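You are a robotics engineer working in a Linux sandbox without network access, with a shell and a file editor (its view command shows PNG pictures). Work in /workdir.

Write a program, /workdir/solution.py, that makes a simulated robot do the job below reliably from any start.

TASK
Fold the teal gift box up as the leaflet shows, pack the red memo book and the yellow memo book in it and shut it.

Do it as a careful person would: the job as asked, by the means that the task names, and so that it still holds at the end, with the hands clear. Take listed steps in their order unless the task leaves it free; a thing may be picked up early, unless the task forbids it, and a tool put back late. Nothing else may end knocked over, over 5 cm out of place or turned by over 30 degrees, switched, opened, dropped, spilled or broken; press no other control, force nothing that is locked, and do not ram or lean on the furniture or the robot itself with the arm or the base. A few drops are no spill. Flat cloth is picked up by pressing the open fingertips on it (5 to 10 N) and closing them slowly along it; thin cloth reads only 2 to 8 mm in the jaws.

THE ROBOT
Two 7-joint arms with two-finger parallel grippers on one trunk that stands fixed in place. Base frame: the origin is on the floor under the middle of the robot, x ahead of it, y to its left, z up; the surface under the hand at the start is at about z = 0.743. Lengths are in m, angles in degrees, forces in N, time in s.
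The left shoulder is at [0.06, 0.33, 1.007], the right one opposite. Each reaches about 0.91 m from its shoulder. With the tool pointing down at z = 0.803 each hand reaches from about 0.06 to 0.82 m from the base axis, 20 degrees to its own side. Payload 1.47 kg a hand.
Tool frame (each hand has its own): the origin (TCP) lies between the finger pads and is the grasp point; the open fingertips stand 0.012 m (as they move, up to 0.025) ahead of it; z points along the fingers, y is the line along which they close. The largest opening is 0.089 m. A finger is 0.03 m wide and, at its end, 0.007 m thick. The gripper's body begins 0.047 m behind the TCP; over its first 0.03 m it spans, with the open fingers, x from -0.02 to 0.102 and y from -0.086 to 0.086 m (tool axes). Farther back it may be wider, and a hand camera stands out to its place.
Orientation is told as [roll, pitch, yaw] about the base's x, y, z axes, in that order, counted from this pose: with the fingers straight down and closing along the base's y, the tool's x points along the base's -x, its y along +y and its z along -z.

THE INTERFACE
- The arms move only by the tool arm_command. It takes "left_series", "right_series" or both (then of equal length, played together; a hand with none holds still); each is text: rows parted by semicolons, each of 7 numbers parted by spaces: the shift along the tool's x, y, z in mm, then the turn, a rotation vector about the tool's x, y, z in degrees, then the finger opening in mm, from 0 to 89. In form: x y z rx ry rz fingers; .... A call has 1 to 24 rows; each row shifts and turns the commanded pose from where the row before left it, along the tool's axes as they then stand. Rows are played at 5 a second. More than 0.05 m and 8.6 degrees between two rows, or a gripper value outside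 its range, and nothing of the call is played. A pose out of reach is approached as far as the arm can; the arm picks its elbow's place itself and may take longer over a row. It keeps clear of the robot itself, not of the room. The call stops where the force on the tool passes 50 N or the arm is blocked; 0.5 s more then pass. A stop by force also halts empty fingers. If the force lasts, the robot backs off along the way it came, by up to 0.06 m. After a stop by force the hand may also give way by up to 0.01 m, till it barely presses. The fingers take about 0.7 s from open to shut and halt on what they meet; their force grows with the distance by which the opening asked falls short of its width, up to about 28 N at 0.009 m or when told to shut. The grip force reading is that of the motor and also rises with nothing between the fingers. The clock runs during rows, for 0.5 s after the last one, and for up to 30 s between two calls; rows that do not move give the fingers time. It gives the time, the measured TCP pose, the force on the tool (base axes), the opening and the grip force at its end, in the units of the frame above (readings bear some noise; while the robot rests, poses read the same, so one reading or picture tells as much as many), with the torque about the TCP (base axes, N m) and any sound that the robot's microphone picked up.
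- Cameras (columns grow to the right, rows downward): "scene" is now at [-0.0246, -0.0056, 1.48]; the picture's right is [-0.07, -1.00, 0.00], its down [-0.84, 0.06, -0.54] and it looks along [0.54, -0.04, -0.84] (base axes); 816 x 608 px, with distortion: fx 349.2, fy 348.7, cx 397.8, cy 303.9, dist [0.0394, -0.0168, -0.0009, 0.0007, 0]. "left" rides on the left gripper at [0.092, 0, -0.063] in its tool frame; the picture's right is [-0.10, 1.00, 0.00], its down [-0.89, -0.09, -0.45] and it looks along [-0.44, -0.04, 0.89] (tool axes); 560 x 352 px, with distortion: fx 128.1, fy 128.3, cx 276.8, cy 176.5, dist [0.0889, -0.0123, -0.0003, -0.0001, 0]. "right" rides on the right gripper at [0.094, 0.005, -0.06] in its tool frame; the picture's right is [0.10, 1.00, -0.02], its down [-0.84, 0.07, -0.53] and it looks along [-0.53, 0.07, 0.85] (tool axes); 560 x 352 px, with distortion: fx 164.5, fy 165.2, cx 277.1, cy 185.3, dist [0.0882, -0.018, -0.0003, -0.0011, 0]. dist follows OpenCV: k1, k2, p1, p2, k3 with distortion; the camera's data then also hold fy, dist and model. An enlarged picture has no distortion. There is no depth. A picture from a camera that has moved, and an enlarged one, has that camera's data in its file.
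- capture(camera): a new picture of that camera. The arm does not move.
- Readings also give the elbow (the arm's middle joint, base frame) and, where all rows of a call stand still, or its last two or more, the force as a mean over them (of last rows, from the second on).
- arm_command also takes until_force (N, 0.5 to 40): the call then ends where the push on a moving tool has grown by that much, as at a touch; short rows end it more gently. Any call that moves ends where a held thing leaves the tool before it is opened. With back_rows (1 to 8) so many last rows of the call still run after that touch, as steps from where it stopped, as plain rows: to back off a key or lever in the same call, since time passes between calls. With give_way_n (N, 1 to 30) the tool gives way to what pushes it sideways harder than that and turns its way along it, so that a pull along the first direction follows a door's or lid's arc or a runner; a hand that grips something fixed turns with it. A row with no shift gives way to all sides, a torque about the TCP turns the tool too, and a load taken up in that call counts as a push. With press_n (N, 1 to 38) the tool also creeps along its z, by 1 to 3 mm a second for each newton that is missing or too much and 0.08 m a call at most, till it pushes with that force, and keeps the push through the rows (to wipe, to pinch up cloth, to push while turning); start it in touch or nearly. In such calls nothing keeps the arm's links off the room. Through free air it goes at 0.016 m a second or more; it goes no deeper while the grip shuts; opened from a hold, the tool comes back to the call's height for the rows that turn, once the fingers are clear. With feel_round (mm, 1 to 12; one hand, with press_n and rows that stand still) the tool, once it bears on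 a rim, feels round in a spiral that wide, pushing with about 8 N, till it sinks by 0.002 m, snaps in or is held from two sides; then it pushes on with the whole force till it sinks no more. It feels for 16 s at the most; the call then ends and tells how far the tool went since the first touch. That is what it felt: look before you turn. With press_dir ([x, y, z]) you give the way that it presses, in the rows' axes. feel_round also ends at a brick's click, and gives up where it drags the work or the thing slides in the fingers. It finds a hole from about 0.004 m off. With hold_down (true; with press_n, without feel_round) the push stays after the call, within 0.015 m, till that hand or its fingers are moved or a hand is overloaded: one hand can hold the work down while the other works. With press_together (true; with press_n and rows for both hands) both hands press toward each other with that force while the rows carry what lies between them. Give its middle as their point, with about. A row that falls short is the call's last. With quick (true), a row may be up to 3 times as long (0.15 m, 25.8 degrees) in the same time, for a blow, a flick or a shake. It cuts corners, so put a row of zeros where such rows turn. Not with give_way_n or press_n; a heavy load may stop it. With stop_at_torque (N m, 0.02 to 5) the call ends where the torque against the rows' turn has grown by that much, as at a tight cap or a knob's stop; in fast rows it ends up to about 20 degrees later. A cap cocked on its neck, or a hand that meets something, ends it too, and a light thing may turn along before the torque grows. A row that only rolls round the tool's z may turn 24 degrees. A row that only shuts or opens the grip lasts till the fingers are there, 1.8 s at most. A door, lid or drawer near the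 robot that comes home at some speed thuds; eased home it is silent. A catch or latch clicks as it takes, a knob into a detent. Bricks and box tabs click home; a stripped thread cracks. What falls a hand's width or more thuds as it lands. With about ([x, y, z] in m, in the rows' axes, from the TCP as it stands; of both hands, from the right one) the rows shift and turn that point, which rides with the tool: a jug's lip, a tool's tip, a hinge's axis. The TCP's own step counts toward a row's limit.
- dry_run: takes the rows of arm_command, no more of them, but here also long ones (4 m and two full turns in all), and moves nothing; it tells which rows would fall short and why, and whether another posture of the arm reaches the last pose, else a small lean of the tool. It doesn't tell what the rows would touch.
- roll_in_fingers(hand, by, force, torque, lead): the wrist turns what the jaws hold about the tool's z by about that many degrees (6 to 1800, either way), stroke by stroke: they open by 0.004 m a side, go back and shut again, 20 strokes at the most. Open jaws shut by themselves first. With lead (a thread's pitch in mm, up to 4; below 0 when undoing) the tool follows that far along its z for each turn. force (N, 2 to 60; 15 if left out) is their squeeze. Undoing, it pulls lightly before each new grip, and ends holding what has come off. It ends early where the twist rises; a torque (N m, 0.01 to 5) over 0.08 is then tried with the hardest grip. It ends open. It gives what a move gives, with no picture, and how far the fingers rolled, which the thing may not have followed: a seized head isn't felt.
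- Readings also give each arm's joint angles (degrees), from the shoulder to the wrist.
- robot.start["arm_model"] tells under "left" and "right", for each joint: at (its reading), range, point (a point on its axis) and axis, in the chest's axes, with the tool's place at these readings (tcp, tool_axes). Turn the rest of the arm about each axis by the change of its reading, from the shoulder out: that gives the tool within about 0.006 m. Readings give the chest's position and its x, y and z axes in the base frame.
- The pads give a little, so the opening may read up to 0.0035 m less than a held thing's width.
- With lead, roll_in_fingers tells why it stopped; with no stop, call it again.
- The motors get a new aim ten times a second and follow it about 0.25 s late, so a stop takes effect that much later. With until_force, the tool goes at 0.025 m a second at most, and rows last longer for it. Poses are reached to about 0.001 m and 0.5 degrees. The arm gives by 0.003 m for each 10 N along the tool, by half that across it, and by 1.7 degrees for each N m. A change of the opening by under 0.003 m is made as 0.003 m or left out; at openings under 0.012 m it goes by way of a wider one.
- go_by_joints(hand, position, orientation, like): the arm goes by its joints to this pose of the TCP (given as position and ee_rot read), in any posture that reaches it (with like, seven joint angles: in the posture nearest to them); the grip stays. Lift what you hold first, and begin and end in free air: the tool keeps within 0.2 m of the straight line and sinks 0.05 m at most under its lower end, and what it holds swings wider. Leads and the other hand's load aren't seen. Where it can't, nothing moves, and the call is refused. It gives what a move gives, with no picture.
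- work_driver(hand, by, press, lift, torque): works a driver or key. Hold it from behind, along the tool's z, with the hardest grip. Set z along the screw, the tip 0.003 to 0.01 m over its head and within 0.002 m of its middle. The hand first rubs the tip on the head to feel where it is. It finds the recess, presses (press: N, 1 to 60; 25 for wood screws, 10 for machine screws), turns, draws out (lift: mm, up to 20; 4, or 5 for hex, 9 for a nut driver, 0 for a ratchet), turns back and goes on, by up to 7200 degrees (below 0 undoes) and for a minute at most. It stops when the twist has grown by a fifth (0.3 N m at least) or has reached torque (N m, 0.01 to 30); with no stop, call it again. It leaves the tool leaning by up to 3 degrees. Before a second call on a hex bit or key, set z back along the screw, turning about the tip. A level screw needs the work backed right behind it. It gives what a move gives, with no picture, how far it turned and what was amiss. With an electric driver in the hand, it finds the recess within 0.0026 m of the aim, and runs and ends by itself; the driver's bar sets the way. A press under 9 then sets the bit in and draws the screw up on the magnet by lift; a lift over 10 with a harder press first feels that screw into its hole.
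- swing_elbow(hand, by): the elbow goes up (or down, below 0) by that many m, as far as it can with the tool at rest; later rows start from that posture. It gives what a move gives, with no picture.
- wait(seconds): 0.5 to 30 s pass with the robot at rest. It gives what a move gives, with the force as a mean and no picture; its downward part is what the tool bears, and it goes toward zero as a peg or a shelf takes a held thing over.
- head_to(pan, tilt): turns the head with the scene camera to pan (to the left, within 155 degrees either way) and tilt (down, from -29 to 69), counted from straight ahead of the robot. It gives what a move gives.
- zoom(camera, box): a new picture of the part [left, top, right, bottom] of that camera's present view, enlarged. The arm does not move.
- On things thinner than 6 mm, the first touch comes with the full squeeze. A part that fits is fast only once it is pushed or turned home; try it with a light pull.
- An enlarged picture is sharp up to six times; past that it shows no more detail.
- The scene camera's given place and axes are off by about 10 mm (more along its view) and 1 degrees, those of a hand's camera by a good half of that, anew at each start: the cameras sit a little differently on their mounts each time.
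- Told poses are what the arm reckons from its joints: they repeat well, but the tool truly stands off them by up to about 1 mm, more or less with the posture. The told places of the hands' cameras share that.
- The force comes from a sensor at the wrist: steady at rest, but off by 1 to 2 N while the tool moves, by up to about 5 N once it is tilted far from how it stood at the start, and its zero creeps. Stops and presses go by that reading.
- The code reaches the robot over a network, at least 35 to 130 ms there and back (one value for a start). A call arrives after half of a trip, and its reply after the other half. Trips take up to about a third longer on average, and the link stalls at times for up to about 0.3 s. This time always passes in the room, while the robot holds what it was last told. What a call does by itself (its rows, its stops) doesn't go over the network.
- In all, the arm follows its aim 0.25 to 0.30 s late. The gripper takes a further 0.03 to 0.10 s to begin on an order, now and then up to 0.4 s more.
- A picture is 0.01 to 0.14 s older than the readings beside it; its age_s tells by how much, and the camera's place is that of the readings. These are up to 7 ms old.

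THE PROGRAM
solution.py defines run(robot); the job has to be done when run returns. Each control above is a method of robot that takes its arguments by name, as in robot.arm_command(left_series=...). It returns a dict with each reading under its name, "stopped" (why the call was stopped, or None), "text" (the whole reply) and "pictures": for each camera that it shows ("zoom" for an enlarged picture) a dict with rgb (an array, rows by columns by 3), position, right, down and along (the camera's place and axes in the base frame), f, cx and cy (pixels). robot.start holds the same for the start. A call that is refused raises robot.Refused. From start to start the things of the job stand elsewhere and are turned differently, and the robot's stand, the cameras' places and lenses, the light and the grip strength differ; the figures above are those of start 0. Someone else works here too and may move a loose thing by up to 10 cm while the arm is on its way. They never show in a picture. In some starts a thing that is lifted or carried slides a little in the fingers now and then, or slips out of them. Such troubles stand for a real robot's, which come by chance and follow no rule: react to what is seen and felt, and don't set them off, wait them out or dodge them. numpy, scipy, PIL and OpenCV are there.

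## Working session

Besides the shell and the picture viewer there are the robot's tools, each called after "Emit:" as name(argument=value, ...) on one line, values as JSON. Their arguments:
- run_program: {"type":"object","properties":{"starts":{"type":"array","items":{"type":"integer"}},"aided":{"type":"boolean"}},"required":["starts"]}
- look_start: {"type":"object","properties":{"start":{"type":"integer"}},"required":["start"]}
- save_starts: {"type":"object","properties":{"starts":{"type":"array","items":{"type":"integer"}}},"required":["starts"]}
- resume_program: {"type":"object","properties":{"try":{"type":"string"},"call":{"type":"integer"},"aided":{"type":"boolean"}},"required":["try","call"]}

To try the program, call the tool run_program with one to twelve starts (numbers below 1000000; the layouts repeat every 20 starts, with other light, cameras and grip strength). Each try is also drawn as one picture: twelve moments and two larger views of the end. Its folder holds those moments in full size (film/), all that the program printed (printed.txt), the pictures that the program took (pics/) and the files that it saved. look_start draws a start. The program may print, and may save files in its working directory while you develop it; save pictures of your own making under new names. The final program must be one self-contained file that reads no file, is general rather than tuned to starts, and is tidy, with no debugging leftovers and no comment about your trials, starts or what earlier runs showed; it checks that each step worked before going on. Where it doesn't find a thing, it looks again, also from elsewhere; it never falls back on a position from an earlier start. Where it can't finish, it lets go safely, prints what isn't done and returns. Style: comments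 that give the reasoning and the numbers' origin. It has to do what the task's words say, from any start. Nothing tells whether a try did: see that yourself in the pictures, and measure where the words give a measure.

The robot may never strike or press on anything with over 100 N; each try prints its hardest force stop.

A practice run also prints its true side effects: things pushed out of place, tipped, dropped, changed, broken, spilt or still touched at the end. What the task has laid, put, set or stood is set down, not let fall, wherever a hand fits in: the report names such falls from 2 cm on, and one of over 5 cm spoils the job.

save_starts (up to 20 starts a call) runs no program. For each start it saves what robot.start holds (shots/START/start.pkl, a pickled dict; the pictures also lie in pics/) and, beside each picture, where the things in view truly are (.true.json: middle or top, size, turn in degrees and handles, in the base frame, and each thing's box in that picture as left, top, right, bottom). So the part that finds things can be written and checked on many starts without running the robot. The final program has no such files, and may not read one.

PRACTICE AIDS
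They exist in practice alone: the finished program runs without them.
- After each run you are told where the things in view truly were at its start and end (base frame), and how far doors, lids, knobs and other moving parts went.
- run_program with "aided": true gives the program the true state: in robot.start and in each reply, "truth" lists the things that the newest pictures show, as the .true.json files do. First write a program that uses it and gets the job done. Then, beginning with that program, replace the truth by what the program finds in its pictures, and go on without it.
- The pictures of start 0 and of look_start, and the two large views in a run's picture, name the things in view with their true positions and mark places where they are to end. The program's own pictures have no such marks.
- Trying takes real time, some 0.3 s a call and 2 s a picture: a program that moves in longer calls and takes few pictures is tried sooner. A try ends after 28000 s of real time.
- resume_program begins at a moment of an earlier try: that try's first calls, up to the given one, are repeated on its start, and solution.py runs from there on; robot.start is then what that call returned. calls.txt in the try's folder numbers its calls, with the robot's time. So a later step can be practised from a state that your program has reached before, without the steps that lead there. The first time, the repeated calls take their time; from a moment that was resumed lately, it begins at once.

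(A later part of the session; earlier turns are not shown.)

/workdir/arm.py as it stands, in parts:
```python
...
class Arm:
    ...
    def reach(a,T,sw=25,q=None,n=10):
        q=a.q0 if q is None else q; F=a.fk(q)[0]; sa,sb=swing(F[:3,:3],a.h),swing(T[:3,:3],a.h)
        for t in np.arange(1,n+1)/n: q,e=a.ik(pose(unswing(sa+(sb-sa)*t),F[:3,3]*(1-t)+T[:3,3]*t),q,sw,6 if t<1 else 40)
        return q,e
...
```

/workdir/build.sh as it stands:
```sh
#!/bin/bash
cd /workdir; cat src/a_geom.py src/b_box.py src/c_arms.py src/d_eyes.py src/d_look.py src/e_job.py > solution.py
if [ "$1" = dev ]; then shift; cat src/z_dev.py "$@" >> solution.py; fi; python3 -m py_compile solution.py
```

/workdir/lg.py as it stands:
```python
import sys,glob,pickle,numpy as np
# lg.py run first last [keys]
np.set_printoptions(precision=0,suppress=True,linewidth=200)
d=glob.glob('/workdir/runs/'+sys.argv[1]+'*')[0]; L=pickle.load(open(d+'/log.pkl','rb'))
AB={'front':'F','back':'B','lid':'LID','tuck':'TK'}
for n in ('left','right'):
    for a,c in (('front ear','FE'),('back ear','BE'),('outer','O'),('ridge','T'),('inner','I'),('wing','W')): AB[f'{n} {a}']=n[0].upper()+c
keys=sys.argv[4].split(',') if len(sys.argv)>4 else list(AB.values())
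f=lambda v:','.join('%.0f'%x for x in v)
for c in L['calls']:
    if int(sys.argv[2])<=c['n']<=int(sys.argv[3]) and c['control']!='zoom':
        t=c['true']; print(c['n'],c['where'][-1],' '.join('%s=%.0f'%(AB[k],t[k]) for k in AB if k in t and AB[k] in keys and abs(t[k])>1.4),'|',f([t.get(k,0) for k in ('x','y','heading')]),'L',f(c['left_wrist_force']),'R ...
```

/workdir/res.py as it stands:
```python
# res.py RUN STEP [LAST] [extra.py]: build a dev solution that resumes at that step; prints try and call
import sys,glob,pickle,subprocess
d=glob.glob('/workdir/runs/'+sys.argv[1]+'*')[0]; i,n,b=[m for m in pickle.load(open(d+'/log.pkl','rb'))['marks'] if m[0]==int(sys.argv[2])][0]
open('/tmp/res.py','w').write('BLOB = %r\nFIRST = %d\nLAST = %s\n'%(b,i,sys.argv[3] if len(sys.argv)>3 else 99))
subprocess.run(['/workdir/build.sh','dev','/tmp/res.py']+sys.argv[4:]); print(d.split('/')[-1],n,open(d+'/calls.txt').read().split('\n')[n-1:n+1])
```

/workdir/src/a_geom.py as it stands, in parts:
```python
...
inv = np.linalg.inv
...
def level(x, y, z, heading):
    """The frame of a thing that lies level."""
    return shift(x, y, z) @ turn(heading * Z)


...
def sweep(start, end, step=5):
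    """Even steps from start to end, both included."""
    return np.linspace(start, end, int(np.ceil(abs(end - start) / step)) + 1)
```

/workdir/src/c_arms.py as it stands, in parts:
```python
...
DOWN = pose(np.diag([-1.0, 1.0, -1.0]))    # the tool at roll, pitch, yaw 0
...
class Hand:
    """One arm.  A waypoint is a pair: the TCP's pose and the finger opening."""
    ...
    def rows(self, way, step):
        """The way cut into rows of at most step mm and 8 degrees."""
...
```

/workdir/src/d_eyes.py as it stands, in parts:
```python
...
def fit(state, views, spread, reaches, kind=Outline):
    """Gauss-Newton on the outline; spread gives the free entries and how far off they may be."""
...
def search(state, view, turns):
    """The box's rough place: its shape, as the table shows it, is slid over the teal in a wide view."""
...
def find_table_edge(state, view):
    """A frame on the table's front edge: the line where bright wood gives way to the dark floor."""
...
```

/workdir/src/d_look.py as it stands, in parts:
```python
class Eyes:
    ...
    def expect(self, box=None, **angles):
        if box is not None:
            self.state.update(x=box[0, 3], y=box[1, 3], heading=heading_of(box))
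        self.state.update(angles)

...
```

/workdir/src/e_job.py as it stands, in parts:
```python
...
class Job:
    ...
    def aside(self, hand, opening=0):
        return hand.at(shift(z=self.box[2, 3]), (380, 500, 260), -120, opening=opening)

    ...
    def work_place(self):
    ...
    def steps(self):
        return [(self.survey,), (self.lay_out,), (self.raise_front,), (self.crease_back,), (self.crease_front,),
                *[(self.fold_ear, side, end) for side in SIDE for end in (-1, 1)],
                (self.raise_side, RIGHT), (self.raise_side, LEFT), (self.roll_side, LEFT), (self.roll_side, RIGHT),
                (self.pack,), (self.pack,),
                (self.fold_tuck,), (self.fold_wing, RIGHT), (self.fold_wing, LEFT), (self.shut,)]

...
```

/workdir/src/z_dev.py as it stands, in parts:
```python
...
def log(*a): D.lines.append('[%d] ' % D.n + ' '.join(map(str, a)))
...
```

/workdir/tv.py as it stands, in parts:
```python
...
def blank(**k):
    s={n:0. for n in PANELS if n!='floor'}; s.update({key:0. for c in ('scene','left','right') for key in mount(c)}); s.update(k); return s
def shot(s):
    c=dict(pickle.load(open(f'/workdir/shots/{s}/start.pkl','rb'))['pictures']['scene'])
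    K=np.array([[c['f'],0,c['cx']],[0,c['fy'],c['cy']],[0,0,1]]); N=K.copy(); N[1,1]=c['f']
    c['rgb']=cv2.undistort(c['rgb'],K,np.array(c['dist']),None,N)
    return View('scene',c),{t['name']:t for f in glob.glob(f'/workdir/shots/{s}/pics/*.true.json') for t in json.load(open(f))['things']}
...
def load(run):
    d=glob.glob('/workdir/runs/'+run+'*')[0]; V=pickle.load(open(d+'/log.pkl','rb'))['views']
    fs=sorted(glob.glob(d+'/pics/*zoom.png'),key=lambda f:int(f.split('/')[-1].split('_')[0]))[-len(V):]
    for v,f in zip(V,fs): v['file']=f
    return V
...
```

View /workdir/runs/067_start4/pics/002_zoom.png

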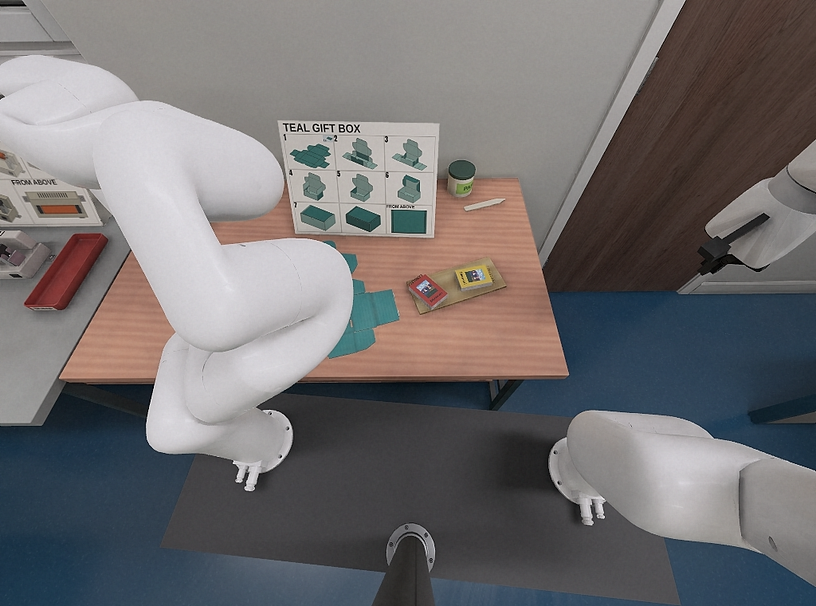

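```bash
cd /workdir && cat arm.py; python3 - <<'E'
import pickle,glob,numpy as np
np.set_printoptions(precision=0,suppress=True,linewidth=200)
for s in range(20):
    r=pickle.load(open(f'shots/{s}/start.pkl','rb'))
    print(s,np.array(r['left_position'])*1000,np.array(r['left_joint angles']),np.array(r['left_elbow'])*1000,'|',np.array(r['right_position'])*1000,np.array(r['right_joint angles']),np.array(r['right_elbow'])*1000)
for d in ('067_start4','067_start1','067_start19'):
    L=pickle.load(open(f'runs/{d}/log.pkl','rb'))
    c=L['calls'][0]; print(d,np.array(c['left_joint angles']),np.array(c['left_elbow'])*1000,np.array(c['right_joint angles']),np.array(c['right_elbow'])*1000)
L=pickle.load(open(f'runs/067_start1/log.pkl','rb'))
for c in L['calls']:
    if c['where'][-1].startswith('go_home'): print(c['n'],c['control'],c['where'][0],np.array(c['left_joint angles']),np.array(c['left_elbow'])*1000,np.array(c['right_joint angles']),np.array(c['right_elbow'])*1000)
E
```

```text
import pickle, numpy as np
exec(open('/workdir/src/lib0.py').read().split('class Bot')[0])
S=pickle.load(open('/workdir/shots/12/start.pkl','rb'))
class Arm:
    def __init__(a,h):
        m=S['arm_model'][h]; a.h=h; a.q0=np.array(m['at']); a.rng=np.array(m['range']); a.P=np.array(m['point'])*1000+[0,0,1007]; a.A=np.array(m['axis'])
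        a.T0=pose(np.array(m['tool_axes']).T,np.array(m['tcp'])*1000+[0,0,1007]); a.s=1 if h=='left' else -1
    def fk(a,q):
        T=np.eye(4); P=[];A=[]
        for i in range(7):
            P.append(T[:3,:3]@a.P[i]+T[:3,3]); A.append(T[:3,:3]@a.A[i]); T=T@about(a.P[i],a.A[i],q[i]-a.q0[i])
        return T@a.T0,np.array(P),np.array(A)
    def swivel(a,P):
        d=unit(P[4]-P[0]); e=P[3]-P[0]; up=unit(Z-d*d[2]); sd=np.cross(up,d)*a.s
        return np.degrees(np.arctan2(e@sd,e@up))
    def ik(a,T,q,sw=25,it=30):
        q=q.copy()
        for k in range(it):
            F,P,A=a.fk(q)
            e=np.r_[(T[:3,3]-F[:3,3])/300,Rot.from_matrix(T[:3,:3]@F[:3,:3].T).as_rotvec(),np.radians(sw-a.swivel(P))*.3]
            if np.abs(e).max()<1e-3: break
            J=np.zeros((7,7)); J[:3]=np.cross(A,F[:3,3]-P).T/300; J[3:6]=A.T
            d=unit(P[4]-P[0]); ev=P[3]-P[0]; ev=ev-d*(ev@d); t=-a.s*np.cross(d,ev)/(ev@ev)
            J[6,:3]=np.cross(A[:3],P[3]-P[:3])@t*.3
            dq=J.T@np.linalg.solve(J@J.T+1e-4*np.eye(7),e); q+=np.degrees(dq*min(1,.3/np.abs(dq).max()))
        return q,np.abs(e[:6]).max()
    def reach(a,T,sw=25,q=None,n=10):
        q=a.q0 if q is None else q; F=a.fk(q)[0]; sa,sb=swing(F[:3,:3],a.h),swing(T[:3,:3],a.h)
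        for t in np.arange(1,n+1)/n: q,e=a.ik(pose(unswing(sa+(sb-sa)*t),F[:3,3]*(1-t)+T[:3,3]*t),q,sw,6 if t<1 else 40)
        return q,e
L,R=Arm('left'),Arm('right')
if __name__=='__main__':
    np.set_printoptions(precision=0,suppress=True,linewidth=200)
    for a,q in ((L,L.q0),(R,R.q0),(R,[174.0,-22.6,-129.2,142.4,32.8,-13.8,-172.9]),(R,[175.4,-60,-101,108.6,-81.7,99.4,-87.8]),(L,[70.7,-30.6,-42.1,126.4,-20.4,78.1,-142.7]),(R,[65.8,-13.6,-35.7,116.3,-8.2,75.1,-146.9])): print(a.swivel(a.fk(np.array(q))[1]))
    for x,y in ((400,100),(450,100),(520,100),(450,200)):
      for a in (R,L):
        o=[]
        for out,fr in ((0,0),(0,20),(15,10),(15,20),(30,0),(30,20)):
            T=shift(x,y+a.s*70,735+60)@pose(rot(X,-a.s*out))@hand([0,0,0],180,fr,180)
            o.append(' '.join(str(a.reach(T,sw)[0][5:]) for sw in (10,)))
        print(x,y,a.h,*o)
0 [ 410.  215. 1032.] [  71.  -31.  -42.  126.  -20.   78. -143.] [  55.  451. 1279.] | [ 440. -144. 1040.] [  66.  -14.  -36.  116.   -8.   75. -147.] [  77. -367. 1302.]
1 [ 386.  255. 1070.] [  68.  -39.  -39.  125.  -23.   88. -143.] [  32.  485. 1259.] | [ 450. -109. 1022.] [  34.   -6.   -4.  114.   -0.   72. -150.] [  81. -320. 1304.]
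2 [ 420.  194. 1040.] [  72.  -26.  -42.  123.  -18.   78. -143.] [  64.  431. 1287.] | [ 442. -137. 1065.] [  65.  -12.  -34.  111.   -7.   79. -147.] [  78. -360. 1303.]
3 [ 419.  196. 1074.] [  82.  -31.  -47.  117.  -22.   85. -138.] [  82.  454. 1277.] | [ 555. -196.  978.] [ -52.   26.   79.  104.  -27.   72. -145.] [ 187. -408. 1265.]
4 [ 468.  359. 1060.] [-65. -24.  50. 115.  18.  81. 160.] [  61.  234. 1289.] | [ 459.  -58. 1004.] [  29.    1.    6.  109.   -0.   69. -146.] [ 109. -297. 1299.]
5 [ 444.  129. 1049.] [  47.   -9.  -18.  113.   -3.   76. -150.] [  73.  340. 1304.] | [ 440. -282. 1048.] [  84.  -42.  -55.  120.  -34.   88. -142.] [  84. -510. 1243.]
6 [ 405.  223. 1040.] [  70.  -33.  -41.  126.  -21.   80. -143.] [  50.  459. 1275.] | [ 501. -189.  982.] [ 109.  -23.  -82.  115.  -25.   70. -143.] [ 144. -415. 1279.]
7 [ 429.  175. 1034.] [  73.  -22.  -43.  121.  -15.   76. -144.] [  73.  410. 1293.] | [ 459. -229. 1012.] [  93.  -36.  -63.  121.  -32.   79. -138.] [ 114. -481. 1258.]
8 [ 446.  275. 1027.] [  73.  -32.  -52.  123.  -25.   79. -149.] [  63.  463. 1273.] | [ 484. -122. 1002.] [  21.   -1.    5.  112.    0.   69. -154.] [ 103. -308. 1301.]
9 [452.  96. 997.] [  24.   -4.    6.  116.    0.   67. -150.] [  88.  311. 1303.] | [ 506. -419. 1010.] [-62.  -6.  49. 114.   5.  70. 164.] [  95. -313. 1302.]
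10 [ 438.  150. 1022.] [  48.  -12.  -21.  120.   -5.   72. -150.] [  65.  353. 1304.] | [ 445. -674. 1015.] [-25.   8. -18. 100.   2.  72. 136.] [ 134. -383. 1290.]
11 [ 375.  271. 1088.] [  79.  -49.  -42.  123.  -31.   97. -135.] [  57.  530. 1228.] | [ 666. -330.  918.] [ -44.   48.   66.   84.  -44.   77. -155.] [ 259. -457. 1188.]
12 [ 435.  156. 1024.] [  50.  -14.  -22.  121.   -5.   72. -151.] [  62.  359. 1303.] | [ 563. -261. 1001.] [ 118.  -45.  -85.  101.  -45.   86. -141.] [ 202. -485. 1217.]
13 [ 427.  321. 1065.] [  85.  -52.  -53.  119.  -40.   97. -140.] [  82.  545. 1211.] | [ 522. -559.  977.] [  8.  10. -37. 105.   7.  67. 149.] [ 158. -348. 1288.]
14 [ 415.  205. 1085.] [  82.  -33.  -46.  116.  -23.   88. -138.] [  81.  462. 1273.] | [ 439. -144.  997.] [  67.  -13.  -37.  123.   -8.   68. -147.] [  80. -365. 1302.]
15 [460. 270. 989.] [  89.  -42.  -65.  125.  -37.   79. -140.] [ 105.  509. 1241.] | [ 467. -648.  985.] [-24.   8. -15. 104.   2.  68. 140.] [ 140. -380. 1289.]
16 [ 460.   48. 1009.] [  26.    2.   10.  107.   -0.   70. -144.] [ 114.  294. 1298.] | [ 450. -353. 1077.] [  78.  -43.  -56.  114.  -35.   93. -151.] [  66. -515. 1240.]
17 [ 434.  159. 1068.] [  51.  -14.  -23.  114.   -6.   79. -150.] [  59.  363. 1303.] | [ 431. -169. 1020.] [  66.  -18.  -38.  123.  -12.   72. -146.] [  68. -392. 1298.]
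18 [523. 212. 986.] [   9.    1.    5.  113.   -0.   66. -166.] [ 115.  316. 1299.] | [ 426. -180. 1057.] [  66.  -21.  -36.  119.  -13.   79. -146.] [  62. -402. 1296.]
19 [ 483.  250. 1032.] [ 102.  -44.  -67.  113.  -40.   88. -136.] [ 145.  504. 1233.] | [ 451. -102.  979.] [  27.   -4.    3.  119.    0.   65. -150.] [  89. -312. 1303.]
067_start4 [-106.  -50.   54.  126.   39.   89.  175.] [ 156.  142. 1217.] [  -0.  -25.  -23.  129.  -10.   74. -138.] [ -21. -351. 1293.]
067_start1 [  41.  -42.  -51.  127.  -32.   84. -118.] [ -44.  474. 1246.] [   6.  -26.  -28.  129.  -12.   75. -137.] [ -23. -363. 1291.]
067_start19 [  55.  -56.  -55.  126.  -43.   94. -107.] [ -37.  540. 1194.] [  -0.  -25.  -23.  129.  -10.   74. -139.] [ -19. -350. 1293.]
18 arm_command survey:802 [ 13. -26. -70. 143.   8.  79. -45.] [ -40.  404. 1277.] [ 33.  11.  21. 128.  -5.  41.  51.] [ 137. -259. 1286.]
19 swing_elbow survey:802 [-21. -11. -38. 142.  21.  83. -59.] [  36.  355. 1303.] [ 33.  11.  21. 128.  -5.  41.  51.] [ 137. -258. 1286.]
20 arm_command survey:802 [-20. -11. -38. 142.  21.  83. -59.] [  35.  355. 1303.] [ 23. -19.   2. 156.  64.  49. -30.] [  18. -347. 1301.]
25 arm_command drag:861 [-36.  15. -20. 114.  29.  92. -64.] [ 150.  419. 1276.] [ 36.  29.  20. 104. -12.  50.  58.] [ 199. -207. 1240.]
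26 swing_elbow drag:861 [-36.  15. -20. 114.  29.  92. -64.] [ 150.  419. 1276.] [ 36.  29.  20. 104. -12.  50.  58.] [ 199. -207. 1240.]
27 arm_command drag:861 [-36.  15. -20. 114.  29.  92. -64.] [ 150.  419. 1277.] [ -2.  -4.  36. 141.  74.  41. -26.] [  80. -299. 1302.]
40 arm_command raise_front:894 [ 63. -80. -88. 108. -35.  98.   1.] [ -26.  610. 1057.] [  20.   46.   38.  107.  103.   17. -154.] [ 274. -219. 1182.]
41 swing_elbow raise_front:894 [  95.  -23. -143.  111.   14.   87.  -45.] [ 104.  482. 1259.] [  20.   46.   38.  107.  104.   17. -154.] [ 274. -219. 1182.]
48 arm_command let_go:735 [ 126.   36. -112.  165.   53.   43. -122.] [   9.  176. 1257.] [ -0.  -3.  35. 140.  73.  41. -26.] [  86. -300. 1302.]
60 arm_command let_go:735 [ 114.   31. -116.  141.   33.   58. -113.] [  50.  189. 1269.] [-11.  -2.  45. 139.  72.  41. -25.] [  91. -298. 1301.]
66 arm_command crease_back:926 [  98.  -14. -150.  116.   20.   85.  -63.] [ 102.  442. 1280.] [   5.   40.   49.  124.   56.    3. -110.] [ 271. -273. 1209.]
67 arm_command crease_back:926 [  98.  -17. -150.  113.   20.   87.  -56.] [ 104.  455. 1274.] [   5.   40.   49.  124.   56.    3. -110.] [ 271. -273. 1209.]
68 swing_elbow crease_back:926 [  98.  -17. -150.  113.   20.   87.  -56.] [ 104.  454. 1274.] [   5.   40.   49.  124.   56.    3. -110.] [ 271. -273. 1209.]
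73 arm_command crease_front:944 [  92.  -19. -144.  113.   18.   87.  -53.] [  97.  465. 1270.] [   4.   40.   49.  124.   56.    3. -110.] [ 272. -273. 1208.]
74 swing_elbow crease_front:944 [  92.  -19. -144.  113.   18.   87.  -53.] [  97.  464. 1270.] [   4.   40.   49.  124.   56.    3. -110.] [ 272. -273. 1208.]
80 arm_command fold_ear:963 [  91.  -20. -141.  112.   17.   86.  -53.] [  95.  467. 1269.] [   4.   40.   49.  124.   56.    3. -110.] [ 272. -274. 1208.]
81 swing_elbow fold_ear:963 [  91.  -20. -141.  112.   17.   86.  -53.] [  95.  468. 1269.] [   4.   40.   49.  124.   56.    3. -110.] [ 272. -273. 1208.]
87 arm_command fold_ear:963 [  91.  -20. -141.  112.   17.   86.  -52.] [  95.  468. 1268.] [   4.   40.   49.  124.   56.    3. -110.] [ 272. -274. 1208.]
88 swing_elbow fold_ear:963 [  91.  -20. -141.  112.   17.   86.  -52.] [  95.  468. 1268.] [   4.   40.   49.  124.   56.    3. -110.] [ 272. -274. 1208.]
93 arm_command let_go:735 [  91.  -20. -141.  112.   17.   86.  -52.] [  94.  468. 1268.] [-21.  -4.  56. 140.  75.  42. -26.] [  82. -292. 1301.]
103 arm_command fold_ear:963 [  89.  -29. -130.  135.   11.   53. -136.] [  98.  503. 1247.] [-20.  -4.  54. 140.  75.  42. -27.] [  82. -293. 1301.]
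109 arm_command fold_ear:963 [  89.  -29. -130.  135.   11.   53. -135.] [  97.  503. 1246.] [-40.  -8.  74. 140.  78.  46. -28.] [  72. -274. 1299.]
118 arm_command raise_side:984 [  89.  -29. -129.  135.   10.   53. -135.] [  97.  503. 1246.] [-59.  29.  98. 145.  33.  16.   2.] [ 173. -419. 1267.]
119 swing_elbow raise_side:984 [  89.  -29. -129.  135.   10.   52. -135.] [  97.  503. 1246.] [-87.   5. 124. 140.  68.  35. -22.] [ 103. -322. 1301.]
124 arm_command let_go:735 [  92.  -19. -142.  113.   18.   86.  -53.] [  96.  465. 1270.] [-87.   5. 124. 140.  68.  35. -22.] [ 103. -323. 1301.]
125 swing_elbow let_go:735 [  92.  -19. -142.  113.   18.   86.  -53.] [  96.  465. 1270.] [-87.   5. 124. 140.  68.  35. -22.] [ 103. -323. 1301.]
137 arm_command raise_side:984 [  0.  32. -64. 109.  44. 105. -78.] [ 235.  377. 1243.] [ -82.  -38.  146.  110.   95.   19. -107.] [  57. -113. 1211.]
138 swing_elbow raise_side:984 [-20.  20. -38. 111.  34.  96. -69.] [ 180.  409. 1267.] [ -82.  -38.  146.  110.   95.   19. -107.] [  57. -113. 1211.]
157 arm_command roll_side:1039 [-15.   0. -30. 132.  32.  82. -56.] [  99.  367. 1300.] [ -85.  -25.  141.  127.   95.   31. -116.] [  78. -165. 1254.]
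161 arm_command let_go:735 [-15.   0. -30. 132.  32.  82. -56.] [  99.  367. 1300.] [-104.   17.  126.  148.   52.   38.  -24.] [  87. -395. 1296.]
179 arm_command roll_side:1039 [  22.  -12.  -16.  166.   62.   36. -138.] [  54.  348. 1304.] [-43. -19.  55. 146.  72.  65. -37.] [  41. -253. 1294.]
183 arm_command let_go:735 [-11.   2. -30. 131.  34.  83. -56.] [ 109.  366. 1298.] [-43. -19.  55. 146.  72.  65. -37.] [  41. -252. 1294.]
214 arm_command pack:1116 [-11.   2. -30. 131.  34.  82. -56.] [ 109.  366. 1298.] [-89.  47. 107. 154. -27.  30.   4.] [ 115. -534. 1217.]
215 arm_command pack:1116 [-11.   2. -30. 131.  34.  82. -56.] [ 109.  366. 1298.] [-90.  51. 102. 155. -12.  28.  22.] [ 111. -552. 1199.]
216 swing_elbow pack:1116 [-11.   2. -30. 131.  34.  82. -56.] [ 109.  366. 1298.] [-117.   20.  134.  152.   49.   40.  -23.] [  64. -405. 1295.]
246 arm_command pack:1116 [-11.   2. -30. 131.  34.  82. -56.] [ 109.  366. 1298.] [-98.  33. 120. 155.   6.  27. -20.] [  86. -473. 1267.]
247 arm_command pack:1116 [-11.   2. -30. 131.  34.  82. -56.] [ 109.  366. 1298.] [-96.  35. 112. 154.  23.  30.  -4.] [  92. -486. 1258.]
248 swing_elbow pack:1116 [-11.   2. -30. 131.  34.  82. -56.] [ 109.  366. 1298.] [-140.   14.  155.  150.   57.   47.  -29.] [  57. -361. 1303.]
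256 arm_command fold_tuck:1162 [   4.    1.  -14.  137.   54.   67. -133.] [ 119.  338. 1299.] [-122.   21.  139.  154.   52.   38.  -23.] [  54. -405. 1295.]
262 arm_command fold_wing:1179 [   4.    1.  -14.  137.   54.   67. -133.] [ 119.  338. 1299.] [-121.   22.  139.  154.   51.   37.  -22.] [  53. -409. 1294.]
266 arm_command let_go:735 [-12.   4. -28. 129.  34.  84. -57.] [ 121.  368. 1296.] [-121.   22.  139.  154.   51.   37.  -22.] [  53. -408. 1294.]
276 arm_command fold_wing:1179 [-13.   4. -27. 128.  34.  84. -57.] [ 122.  369. 1296.] [-94. -16. 144. 138. 116.  41. -51.] [ 100. -210. 1276.]
279 arm_command back_out:720 [-17.  -5. -30. 138.  31.  80. -54.] [  71.  361. 1303.] [-94. -16. 144. 138. 116.  41. -51.] [ 100. -210. 1276.]
282 arm_command let_go:735 [-17.  -5. -30. 138.  31.  80. -54.] [  70.  361. 1303.] [-113.   12.  130.  145.   51.   47.  -27.] [  86. -371. 1301.]
292 arm_command fold_wing:1179 [-17.  -5. -30. 138.  31.  80. -54.] [  71.  361. 1303.] [-97. -18. 144. 135. 107.  47. -50.] [ 108. -202. 1272.]
295 arm_command back_out:720 [-21. -14. -32. 146.  28.  78. -51.] [  26.  346. 1302.] [-97. -18. 144. 135. 107.  47. -50.] [ 108. -202. 1272.]
298 arm_command let_go:735 [-21. -14. -32. 146.  28.  77. -51.] [  26.  346. 1302.] [-109.   -3.  123.  134.   57.   61.  -36.] [ 116. -305. 1298.]
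307 arm_command let_go:735 [ -5.  -0. -39. 134.  33.  82. -56.] [  96.  366. 1300.] [-109.   -3.  123.  134.   57.   61.  -36.] [ 115. -305. 1298.]
317 arm_command fold_wing:1179 [ -7.   0. -37. 133.  33.  82. -56.] [  98.  366. 1300.] [-91. -19. 139. 136. 112.  46. -49.] [  97. -200. 1272.]Traceback (most recent call last):
  File "<stdin>", line 11, in <module>
IndexError: list index out of range
```

```bash
cd /workdir && cat mock.py; python3 lg.py 067_start1/ 266 277 F,B,LID,LW 2>&1 | tail -3; python3 - <<'E'
import pickle
S=pickle.load(open('/workdir/shots/12/start.pkl','rb'))
print(S['arm_model']['left']['range'],S['arm_model']['right']['range'])
E
python3 - <<'E'
import json,glob
for s in range(20):
    T={t['name']:t for f in glob.glob(f'/workdir/shots/{s}/pics/*.true.json') for t in json.load(open(f))['things']}
    if s==0: print(list(T)); print([T[k] for k in T if 'board' in k])
    print(s,*['%s %.0f %.0f %.0f'%(k.split()[0],T[k]['centre'][0]*1e3,T[k]['centre'][1]*1e3,T[k].get('yaw',0)) for k in sorted(T) if k=='teal gift box' or 'book' in k or 'board' in k],sep=' | ')
E
```

```text
# smoke test: replays the pictures of a run, with a robot that goes where it is told
import sys; from tv import *
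exec(open('/workdir/src/e_job.py').read())
V=load('066'); S=pickle.load(open('/workdir/shots/12/start.pkl','rb'))
class R:
    start=S; Refused=KeyError; t=0; n=0
    def __init__(s): s.r={k:v for k,v in S.items() if k!='pictures'}
    def arm_command(s,**k):
        s.n+=1
        for h in job.hands.values():
            s.r[h.name+'_position']=h.aim[:3,3]/1000; s.r[h.name+'_ee_rot']=Rotation.from_matrix((h.aim@DOWN)[:3,:3]).as_euler('xyz',degrees=True); s.r[h.name+'_gripper_width']=(h.opening+(8 if 40<h.opening<50 else 2))/1000
        s.t+=.5+.2*max(v.count(';')+1 for a,v in k.items() if 'series' in a)
        return {**s.r,'text':'','stopped':'as much as was asked' if 'until_force' in k else None}
    def wait(s,seconds): s.t+=seconds; return {**s.r,'text':'heard: click'}
    def swing_elbow(s,**k): return {**s.r,'text':''}
r=R(); job=Job(r); e=job.eyes; e.state=dict(V[14]['state']); e.look=lambda:None; e.table_edge=level(290,0,735,-4); job.place=job.box@shift(20)
e.view=lambda c,*a: mk([m for m in V if m['n']==(4 if c=='scene' else 190)][0])
Job.check=staticmethod(lambda f,w: None if f else print('  check:',w))
for f,*a in job.steps()[1:]:
    if isinstance(f,str): f,*a=a
    try: f(*a)
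    except Trouble as x: print('  trouble',x)
    print(f.__name__,a,r.n,round(r.t),end='; ')
    d=glob.glob('/workdir/runs/'+sys.argv[1]+'*')[0]; L=pickle.load(open(d+'/log.pkl','rb'))
                                                                    ~~~~^^^^^^^^^^^^^^^^^^^
NotADirectoryError: [Errno 20] Not a directory: '/workdir/runs/067_start1/log.txt/log.pkl'
[[-175.0, 175.0], [-116.0, 118.0], [-175.0, 175.0], [-3.0, 181.0], [-175.0, 175.0], [-95.0, 178.0], [-175.0, 175.0]] [[-175.0, 175.0], [-116.0, 118.0], [-175.0, 175.0], [-3.0, 181.0], [-175.0, 175.0], [-95.0, 178.0], [-175.0, 175.0]]
['teal gift box', 'red memo book', 'teal gift box inside', 'yellow memo book', 'teal gift box front wall', 'teal gift box back wall', 'teal gift box left outer wall', 'stock board', 'teal gift box right outer wall', 'teal gift box left front ear', 'teal gift box right front ear', 'teal gift box left back ear', 'teal gift box left wall top', 'teal gift box right back ear', 'teal gift box right wall top', 'teal gift box left inner wall']
[{'name': 'stock board', 'centre': [0.521, -0.196, 0.748], 'size': [0.111, 0.256, 0.009], 'yaw': 133.0, 'tilt': 0, 'foot_top_z': [0.743, 0.753], 'box': [83, 159, 198, 235]}]
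0 | red 577 -137 35 | stock 521 -196 133 | teal 419 203 -116 | yellow 475 -228 73
1 | red 508 -54 -58 | stock 498 -135 0 | teal 309 206 -83 | yellow 513 -189 14
2 | red 506 -87 103 | teal 392 168 -69 | yellow 635 -146 3
3 | red 613 -110 -164 | stock 543 -136 -71 | teal 475 161 -106 | yellow 483 -144 -7
4 | red 455 6 -43 | stock 490 -72 -155 | teal 353 274 -71 | yellow 508 -121 -162
5 | red 535 -161 20 | stock 520 -193 -29 | teal 396 57 -112 | yellow 489 -253 35
6 | red 479 -238 101 | stock 427 -209 -126 | teal 433 199 -86 | yellow 382 -175 -91
7 | red 459 -314 124 | stock 479 -255 -17 | teal 333 116 -68 | yellow 483 -194 145
8 | red 334 -197 14 | stock 383 -157 138 | teal 420 203 -117 | yellow 404 -99 -30
9 | red 399 -222 66 | stock 429 -273 -136 | teal 334 43 -64 | yellow 489 -316 -19
10 | red 699 -128 18 | teal 410 110 -95 | yellow 571 -152 130
11 | red 483 -111 125 | stock 438 -111 86 | teal 306 186 -120 | yellow 369 -100 -43
12 | red 435 -299 -137 | stock 452 -254 -19 | teal 437 99 -86 | yellow 467 -211 -166
13 | red 566 -11 123 | teal 393 277 -106 | yellow 582 -122 -67
14 | red 491 -125 149 | stock 499 -172 -169 | teal 397 162 -97 | yellow 499 -229 31
15 | red 643 -90 -140 | teal 577 183 -69 | yellow 720 -192 114
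16 | red 327 -273 62 | teal 362 15 -87 | yellow 445 -293 119
17 | red 393 -153 126 | stock 452 -160 84 | teal 339 141 -95 | yellow 498 -172 -24
18 | red 595 -119 -10 | teal 591 187 -63 | yellow 667 -193 130
19 | red 592 -61 -163 | stock 592 -141 11 | teal 562 190 -71 | yellow 607 -190 -158
```

```bash
cd /workdir && sed -i "s#d=glob.glob('/workdir/runs/'+sys.argv\[1\]+'\*')\[0\]#d=sorted(glob.glob('/workdir/runs/'+sys.argv[1]+'*'))[0]#" lg.py res.py && sed -i "s#d=glob.glob('/workdir/runs/'+run+'\*')\[0\]#d=sorted(glob.glob('/workdir/runs/'+run+'*'))[0]#" tv.py && python3 lg.py 067_start1 270 277 F,B,LID,LW
cat > mklay.py <<'E'
from tv import *
out=[]
for s in range(20):
    v,T=shot(s); b=T['teal gift box']; st=blank(x=450.,y=0.,z=743.,heading=0.)
    st=search(st,v,sweep(-40,40)); st=fit(st,[v],{'x':20,'y':20,'z':10,'heading':5},(12,8,5,4)); e=find_table_edge(st,v)
    tr=level(b['centre'][0]*1e3,b['centre'][1]*1e3,b['foot_top_z'][0]*1e3,(b['yaw']+270)%360-180)
    e=tr@inv(level(st['x'],st['y'],st['z'],st['heading']))@e
    books={c:dict(colour=c,x=T[c+' memo book']['centre'][0]*1e3,y=T[c+' memo book']['centre'][1]*1e3,z=tr[2,3]+25,heading=T[c+' memo book']['yaw']+90,pitch=0,length=84,width=55) for c in ('red','yellow')}
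    out.append(dict(box=tr,edge=e,books=books))
pickle.dump(out,open('layouts.pkl','wb'))
print(T['red memo book'])
E
python3 mklay.py
```

```text
270 hold:761 F=91 B=90 | 391,167,0 L 0,-0,-0 R -3,-3,21   
272 fold_wing:1175 F=91 B=90 | 391,167,0 L 1,0,-0 R -2,-3,20   
273 fold_wing:1177 F=91 LID=36 LW=9 | 386,170,4 L 2,1,1 R -4,-2,19   
274 fold_wing:1177 F=91 B=91 LID=21 LW=12 | 386,170,4 L 2,0,-0 R -4,-2,19   
275 fold_wing:1178 F=91 B=91 LID=21 LW=12 | 386,171,4 L 1,0,-0 R -4,-2,19   
276 go_home:704 F=91 B=91 LID=17 | 383,175,7 L 1,-0,-0 R -4,-1,20   
{'name': 'red memo book', 'centre': [0.592, -0.061, 0.763], 'size': [0.056, 0.092, 0.016], 'yaw': -163.0, 'tilt': 0, 'foot_top_z': [0.754, 0.771], 'box': [91, 144, 153, 178]}
```

```bash
cd /workdir && cat > reach.py <<'E'
# reach.py [layouts]: runs the job with perfect vision and an IK model; prints steps that come near limits
import sys; import arm; from tv import *
exec(open('/workdir/src/e_job.py').read())
LAY=pickle.load(open('layouts.pkl','rb')); S=pickle.load(open('/workdir/shots/12/start.pkl','rb')); ARM={'left':arm.L,'right':arm.R}
import traceback
class R:
    start=S; Refused=KeyError
    def __init__(s): s.r={k:v for k,v in S.items() if k!='pictures'}; s.q={h:np.array([0,-25,-23,129,-10,74,-138.]) for h in ARM}; s.log={}
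    def sync(s):
        for h in job.hands.values():
            s.r[h.name+'_position']=h.aim[:3,3]/1000; s.r[h.name+'_ee_rot']=Rotation.from_matrix((h.aim@DOWN)[:3,:3]).as_euler('xyz',degrees=True); s.r[h.name+'_gripper_width']=(h.opening+(8 if 40<h.opening<50 else 2))/1000
    def arm_command(s,**k): s.sync(); return {**s.r,'text':'','stopped':'as much as was asked' if 'until_force' in k else None}
    def wait(s,seconds): return {**s.r,'text':'heard: click'}
    def swing_elbow(s,**k): return {**s.r,'text':''}
    def go_by_joints(s,hand,position,orientation,like):
        s.r[hand+'_position']=position; s.r[hand+'_ee_rot']=orientation; return {**s.r,'text':'','stopped':None}
_s=Hand.series
def series(h,rows):
    w=[f.name for f in traceback.extract_stack() if f.name in vars(Job)]; w=w[0]+('.'+w[-1] if len(w)>1 else '')
    for T,_ in rows[2::3]+rows[-1:]:
        q,e=ARM[h.name].ik(T,r.q[h.name],10,12)
        if e<.02 and q[3]>28: r.q[h.name]=q
        bad=('far%.0f '%(e*300) if e>.01 else '')+('q4 ' if not 48<q[3]<172 else '')+('q7 ' if abs(q[6])>185 else '')+('q5 ' if abs(q[4])>180 else '')
        if bad: r.log[(h.name[0].upper(),w)]=bad
    return _s(h,rows)
Hand.series=series
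Job.check=staticmethod(lambda f,w:None); fit=lambda s,*a:s; spiral_end=lambda *a:1
class Cover(Cover):
    def __init__(s,*a): s.match=1
for n in map(int,sys.argv[1:] or range(20)):
    r=R(); job=Job(r); e=job.eyes; L=LAY[n]; e.expect(L['box'],z=L['box'][2,3]); e.table_edge=L['edge']; e.books=dict(L['books']); e.look=lambda:None; e.view=lambda *a:None; e.see_book=lambda c,v:L['books'][c]
    for h in job.hands.values(): h.aim=job.aside(h)[0]
    job.place=job.work_place(); pl=[]
    for f,*a in job.steps()[1:]:
        try: f(*a)
        except Trouble as x: print('  trouble',x)
        p='%.0f,%.0f,%.0f'%(e.state['x'],e.state['y'],e.state['heading'])
        if p not in pl: pl.append(p)
    print(n,' > '.join(pl),'|',*['%s %s:%s'%(*k,v) for k,v in r.log.items()])
E
time python3 reach.py
```

```text
0 407,158,4 > 410,120,4 | L crease_front:q4 
1 378,289,3 > 383,177,3 > 383,169,3 | L lay_out.drag:q4  L raise_front:q4  L raise_front.pry:q4  L raise_front.go_home:q4  L crease_back:q4  L crease_back.go_home:q4 
2 406,269,3 > 411,154,3 > 411,150,3 | L raise_front.pry:q4  L raise_front:q4 
3 436,221,-4 > 430,221,-4 > 423,120,-4 |
4 356,361,6 > 368,248,6 > 369,246,6 | L raise_front:q4  L raise_front.pry:far13 q4  L raise_front.go_home:q4  L crease_back:q4  L crease_back.pinch:q4  R crease_back.hold:q4  R crease_back.let_go:q4  L crease_back.go_home:q4 
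5 416,188,1 > 418,120,1 |
6 414,189,-1 > 414,120,-1 |
7 371,153,0 > 372,120,0 | L lay_out.drag:q4  L raise_front:q4  L crease_front:q4  L crease_front.go_home:q4 
8 421,265,-7 > 406,157,-7 > 406,156,-7 | L raise_front.pry:q4  L raise_front:q4 
9 379,140,-2 > 379,120,-2 | L lay_out.drag:q4  L crease_front:q4 
10 418,159,2 > 419,120,2 |
11 360,264,1 > 362,155,1 | L raise_front:q4  L raise_front.pry:q4  L raise_front.go_home:q4  L crease_back:q4  L crease_back.pinch:q4  L crease_back.go_home:q4  L roll_side.hold:q4 
12 436,157,-5 > 430,157,-5 > 427,120,-5 |
13 388,273,5 > 395,193,5 > 396,182,5 | L raise_front:q4  L raise_front.pry:q4  L raise_front.go_home:q4  L crease_back:q4 
14 373,224,4 > 380,120,4 | L raise_front:q4  L raise_front.pry:q4  L raise_front.go_home:q4  L crease_back:q4  L crease_back.go_home:q4  L crease_front:q4  L crease_front.go_home:q4 
15 504,249,6 > 434,242,6 > 447,121,6 > 447,120,6 | R crease_back.hold:q4  R pack.pick_book:far29 q4  R pack.carry:far50 q4 
16 413,110,-4 | R pack.pick_book:q4  R pack.carry:q4 
17 382,214,-2 > 378,120,-2 | L raise_front:q4  L raise_front.pry:q4  L raise_front.go_home:q4 
18 583,245,-2 > 513,247,-2 > 509,127,-2 > 509,121,-2 | R lay_out.drag:q4  R crease_back.hold:far29 q4  R crease_back.let_go:far54 q4 
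19 558,306,-0 > 488,307,-0 > 487,179,-0 > 487,172,-0 | R lay_out.drag:q4  R crease_back.hold:far81 q4  R crease_back.let_go:q4 
real	0m23.410s
user	0m23.499s
sys	0m0.108s
```

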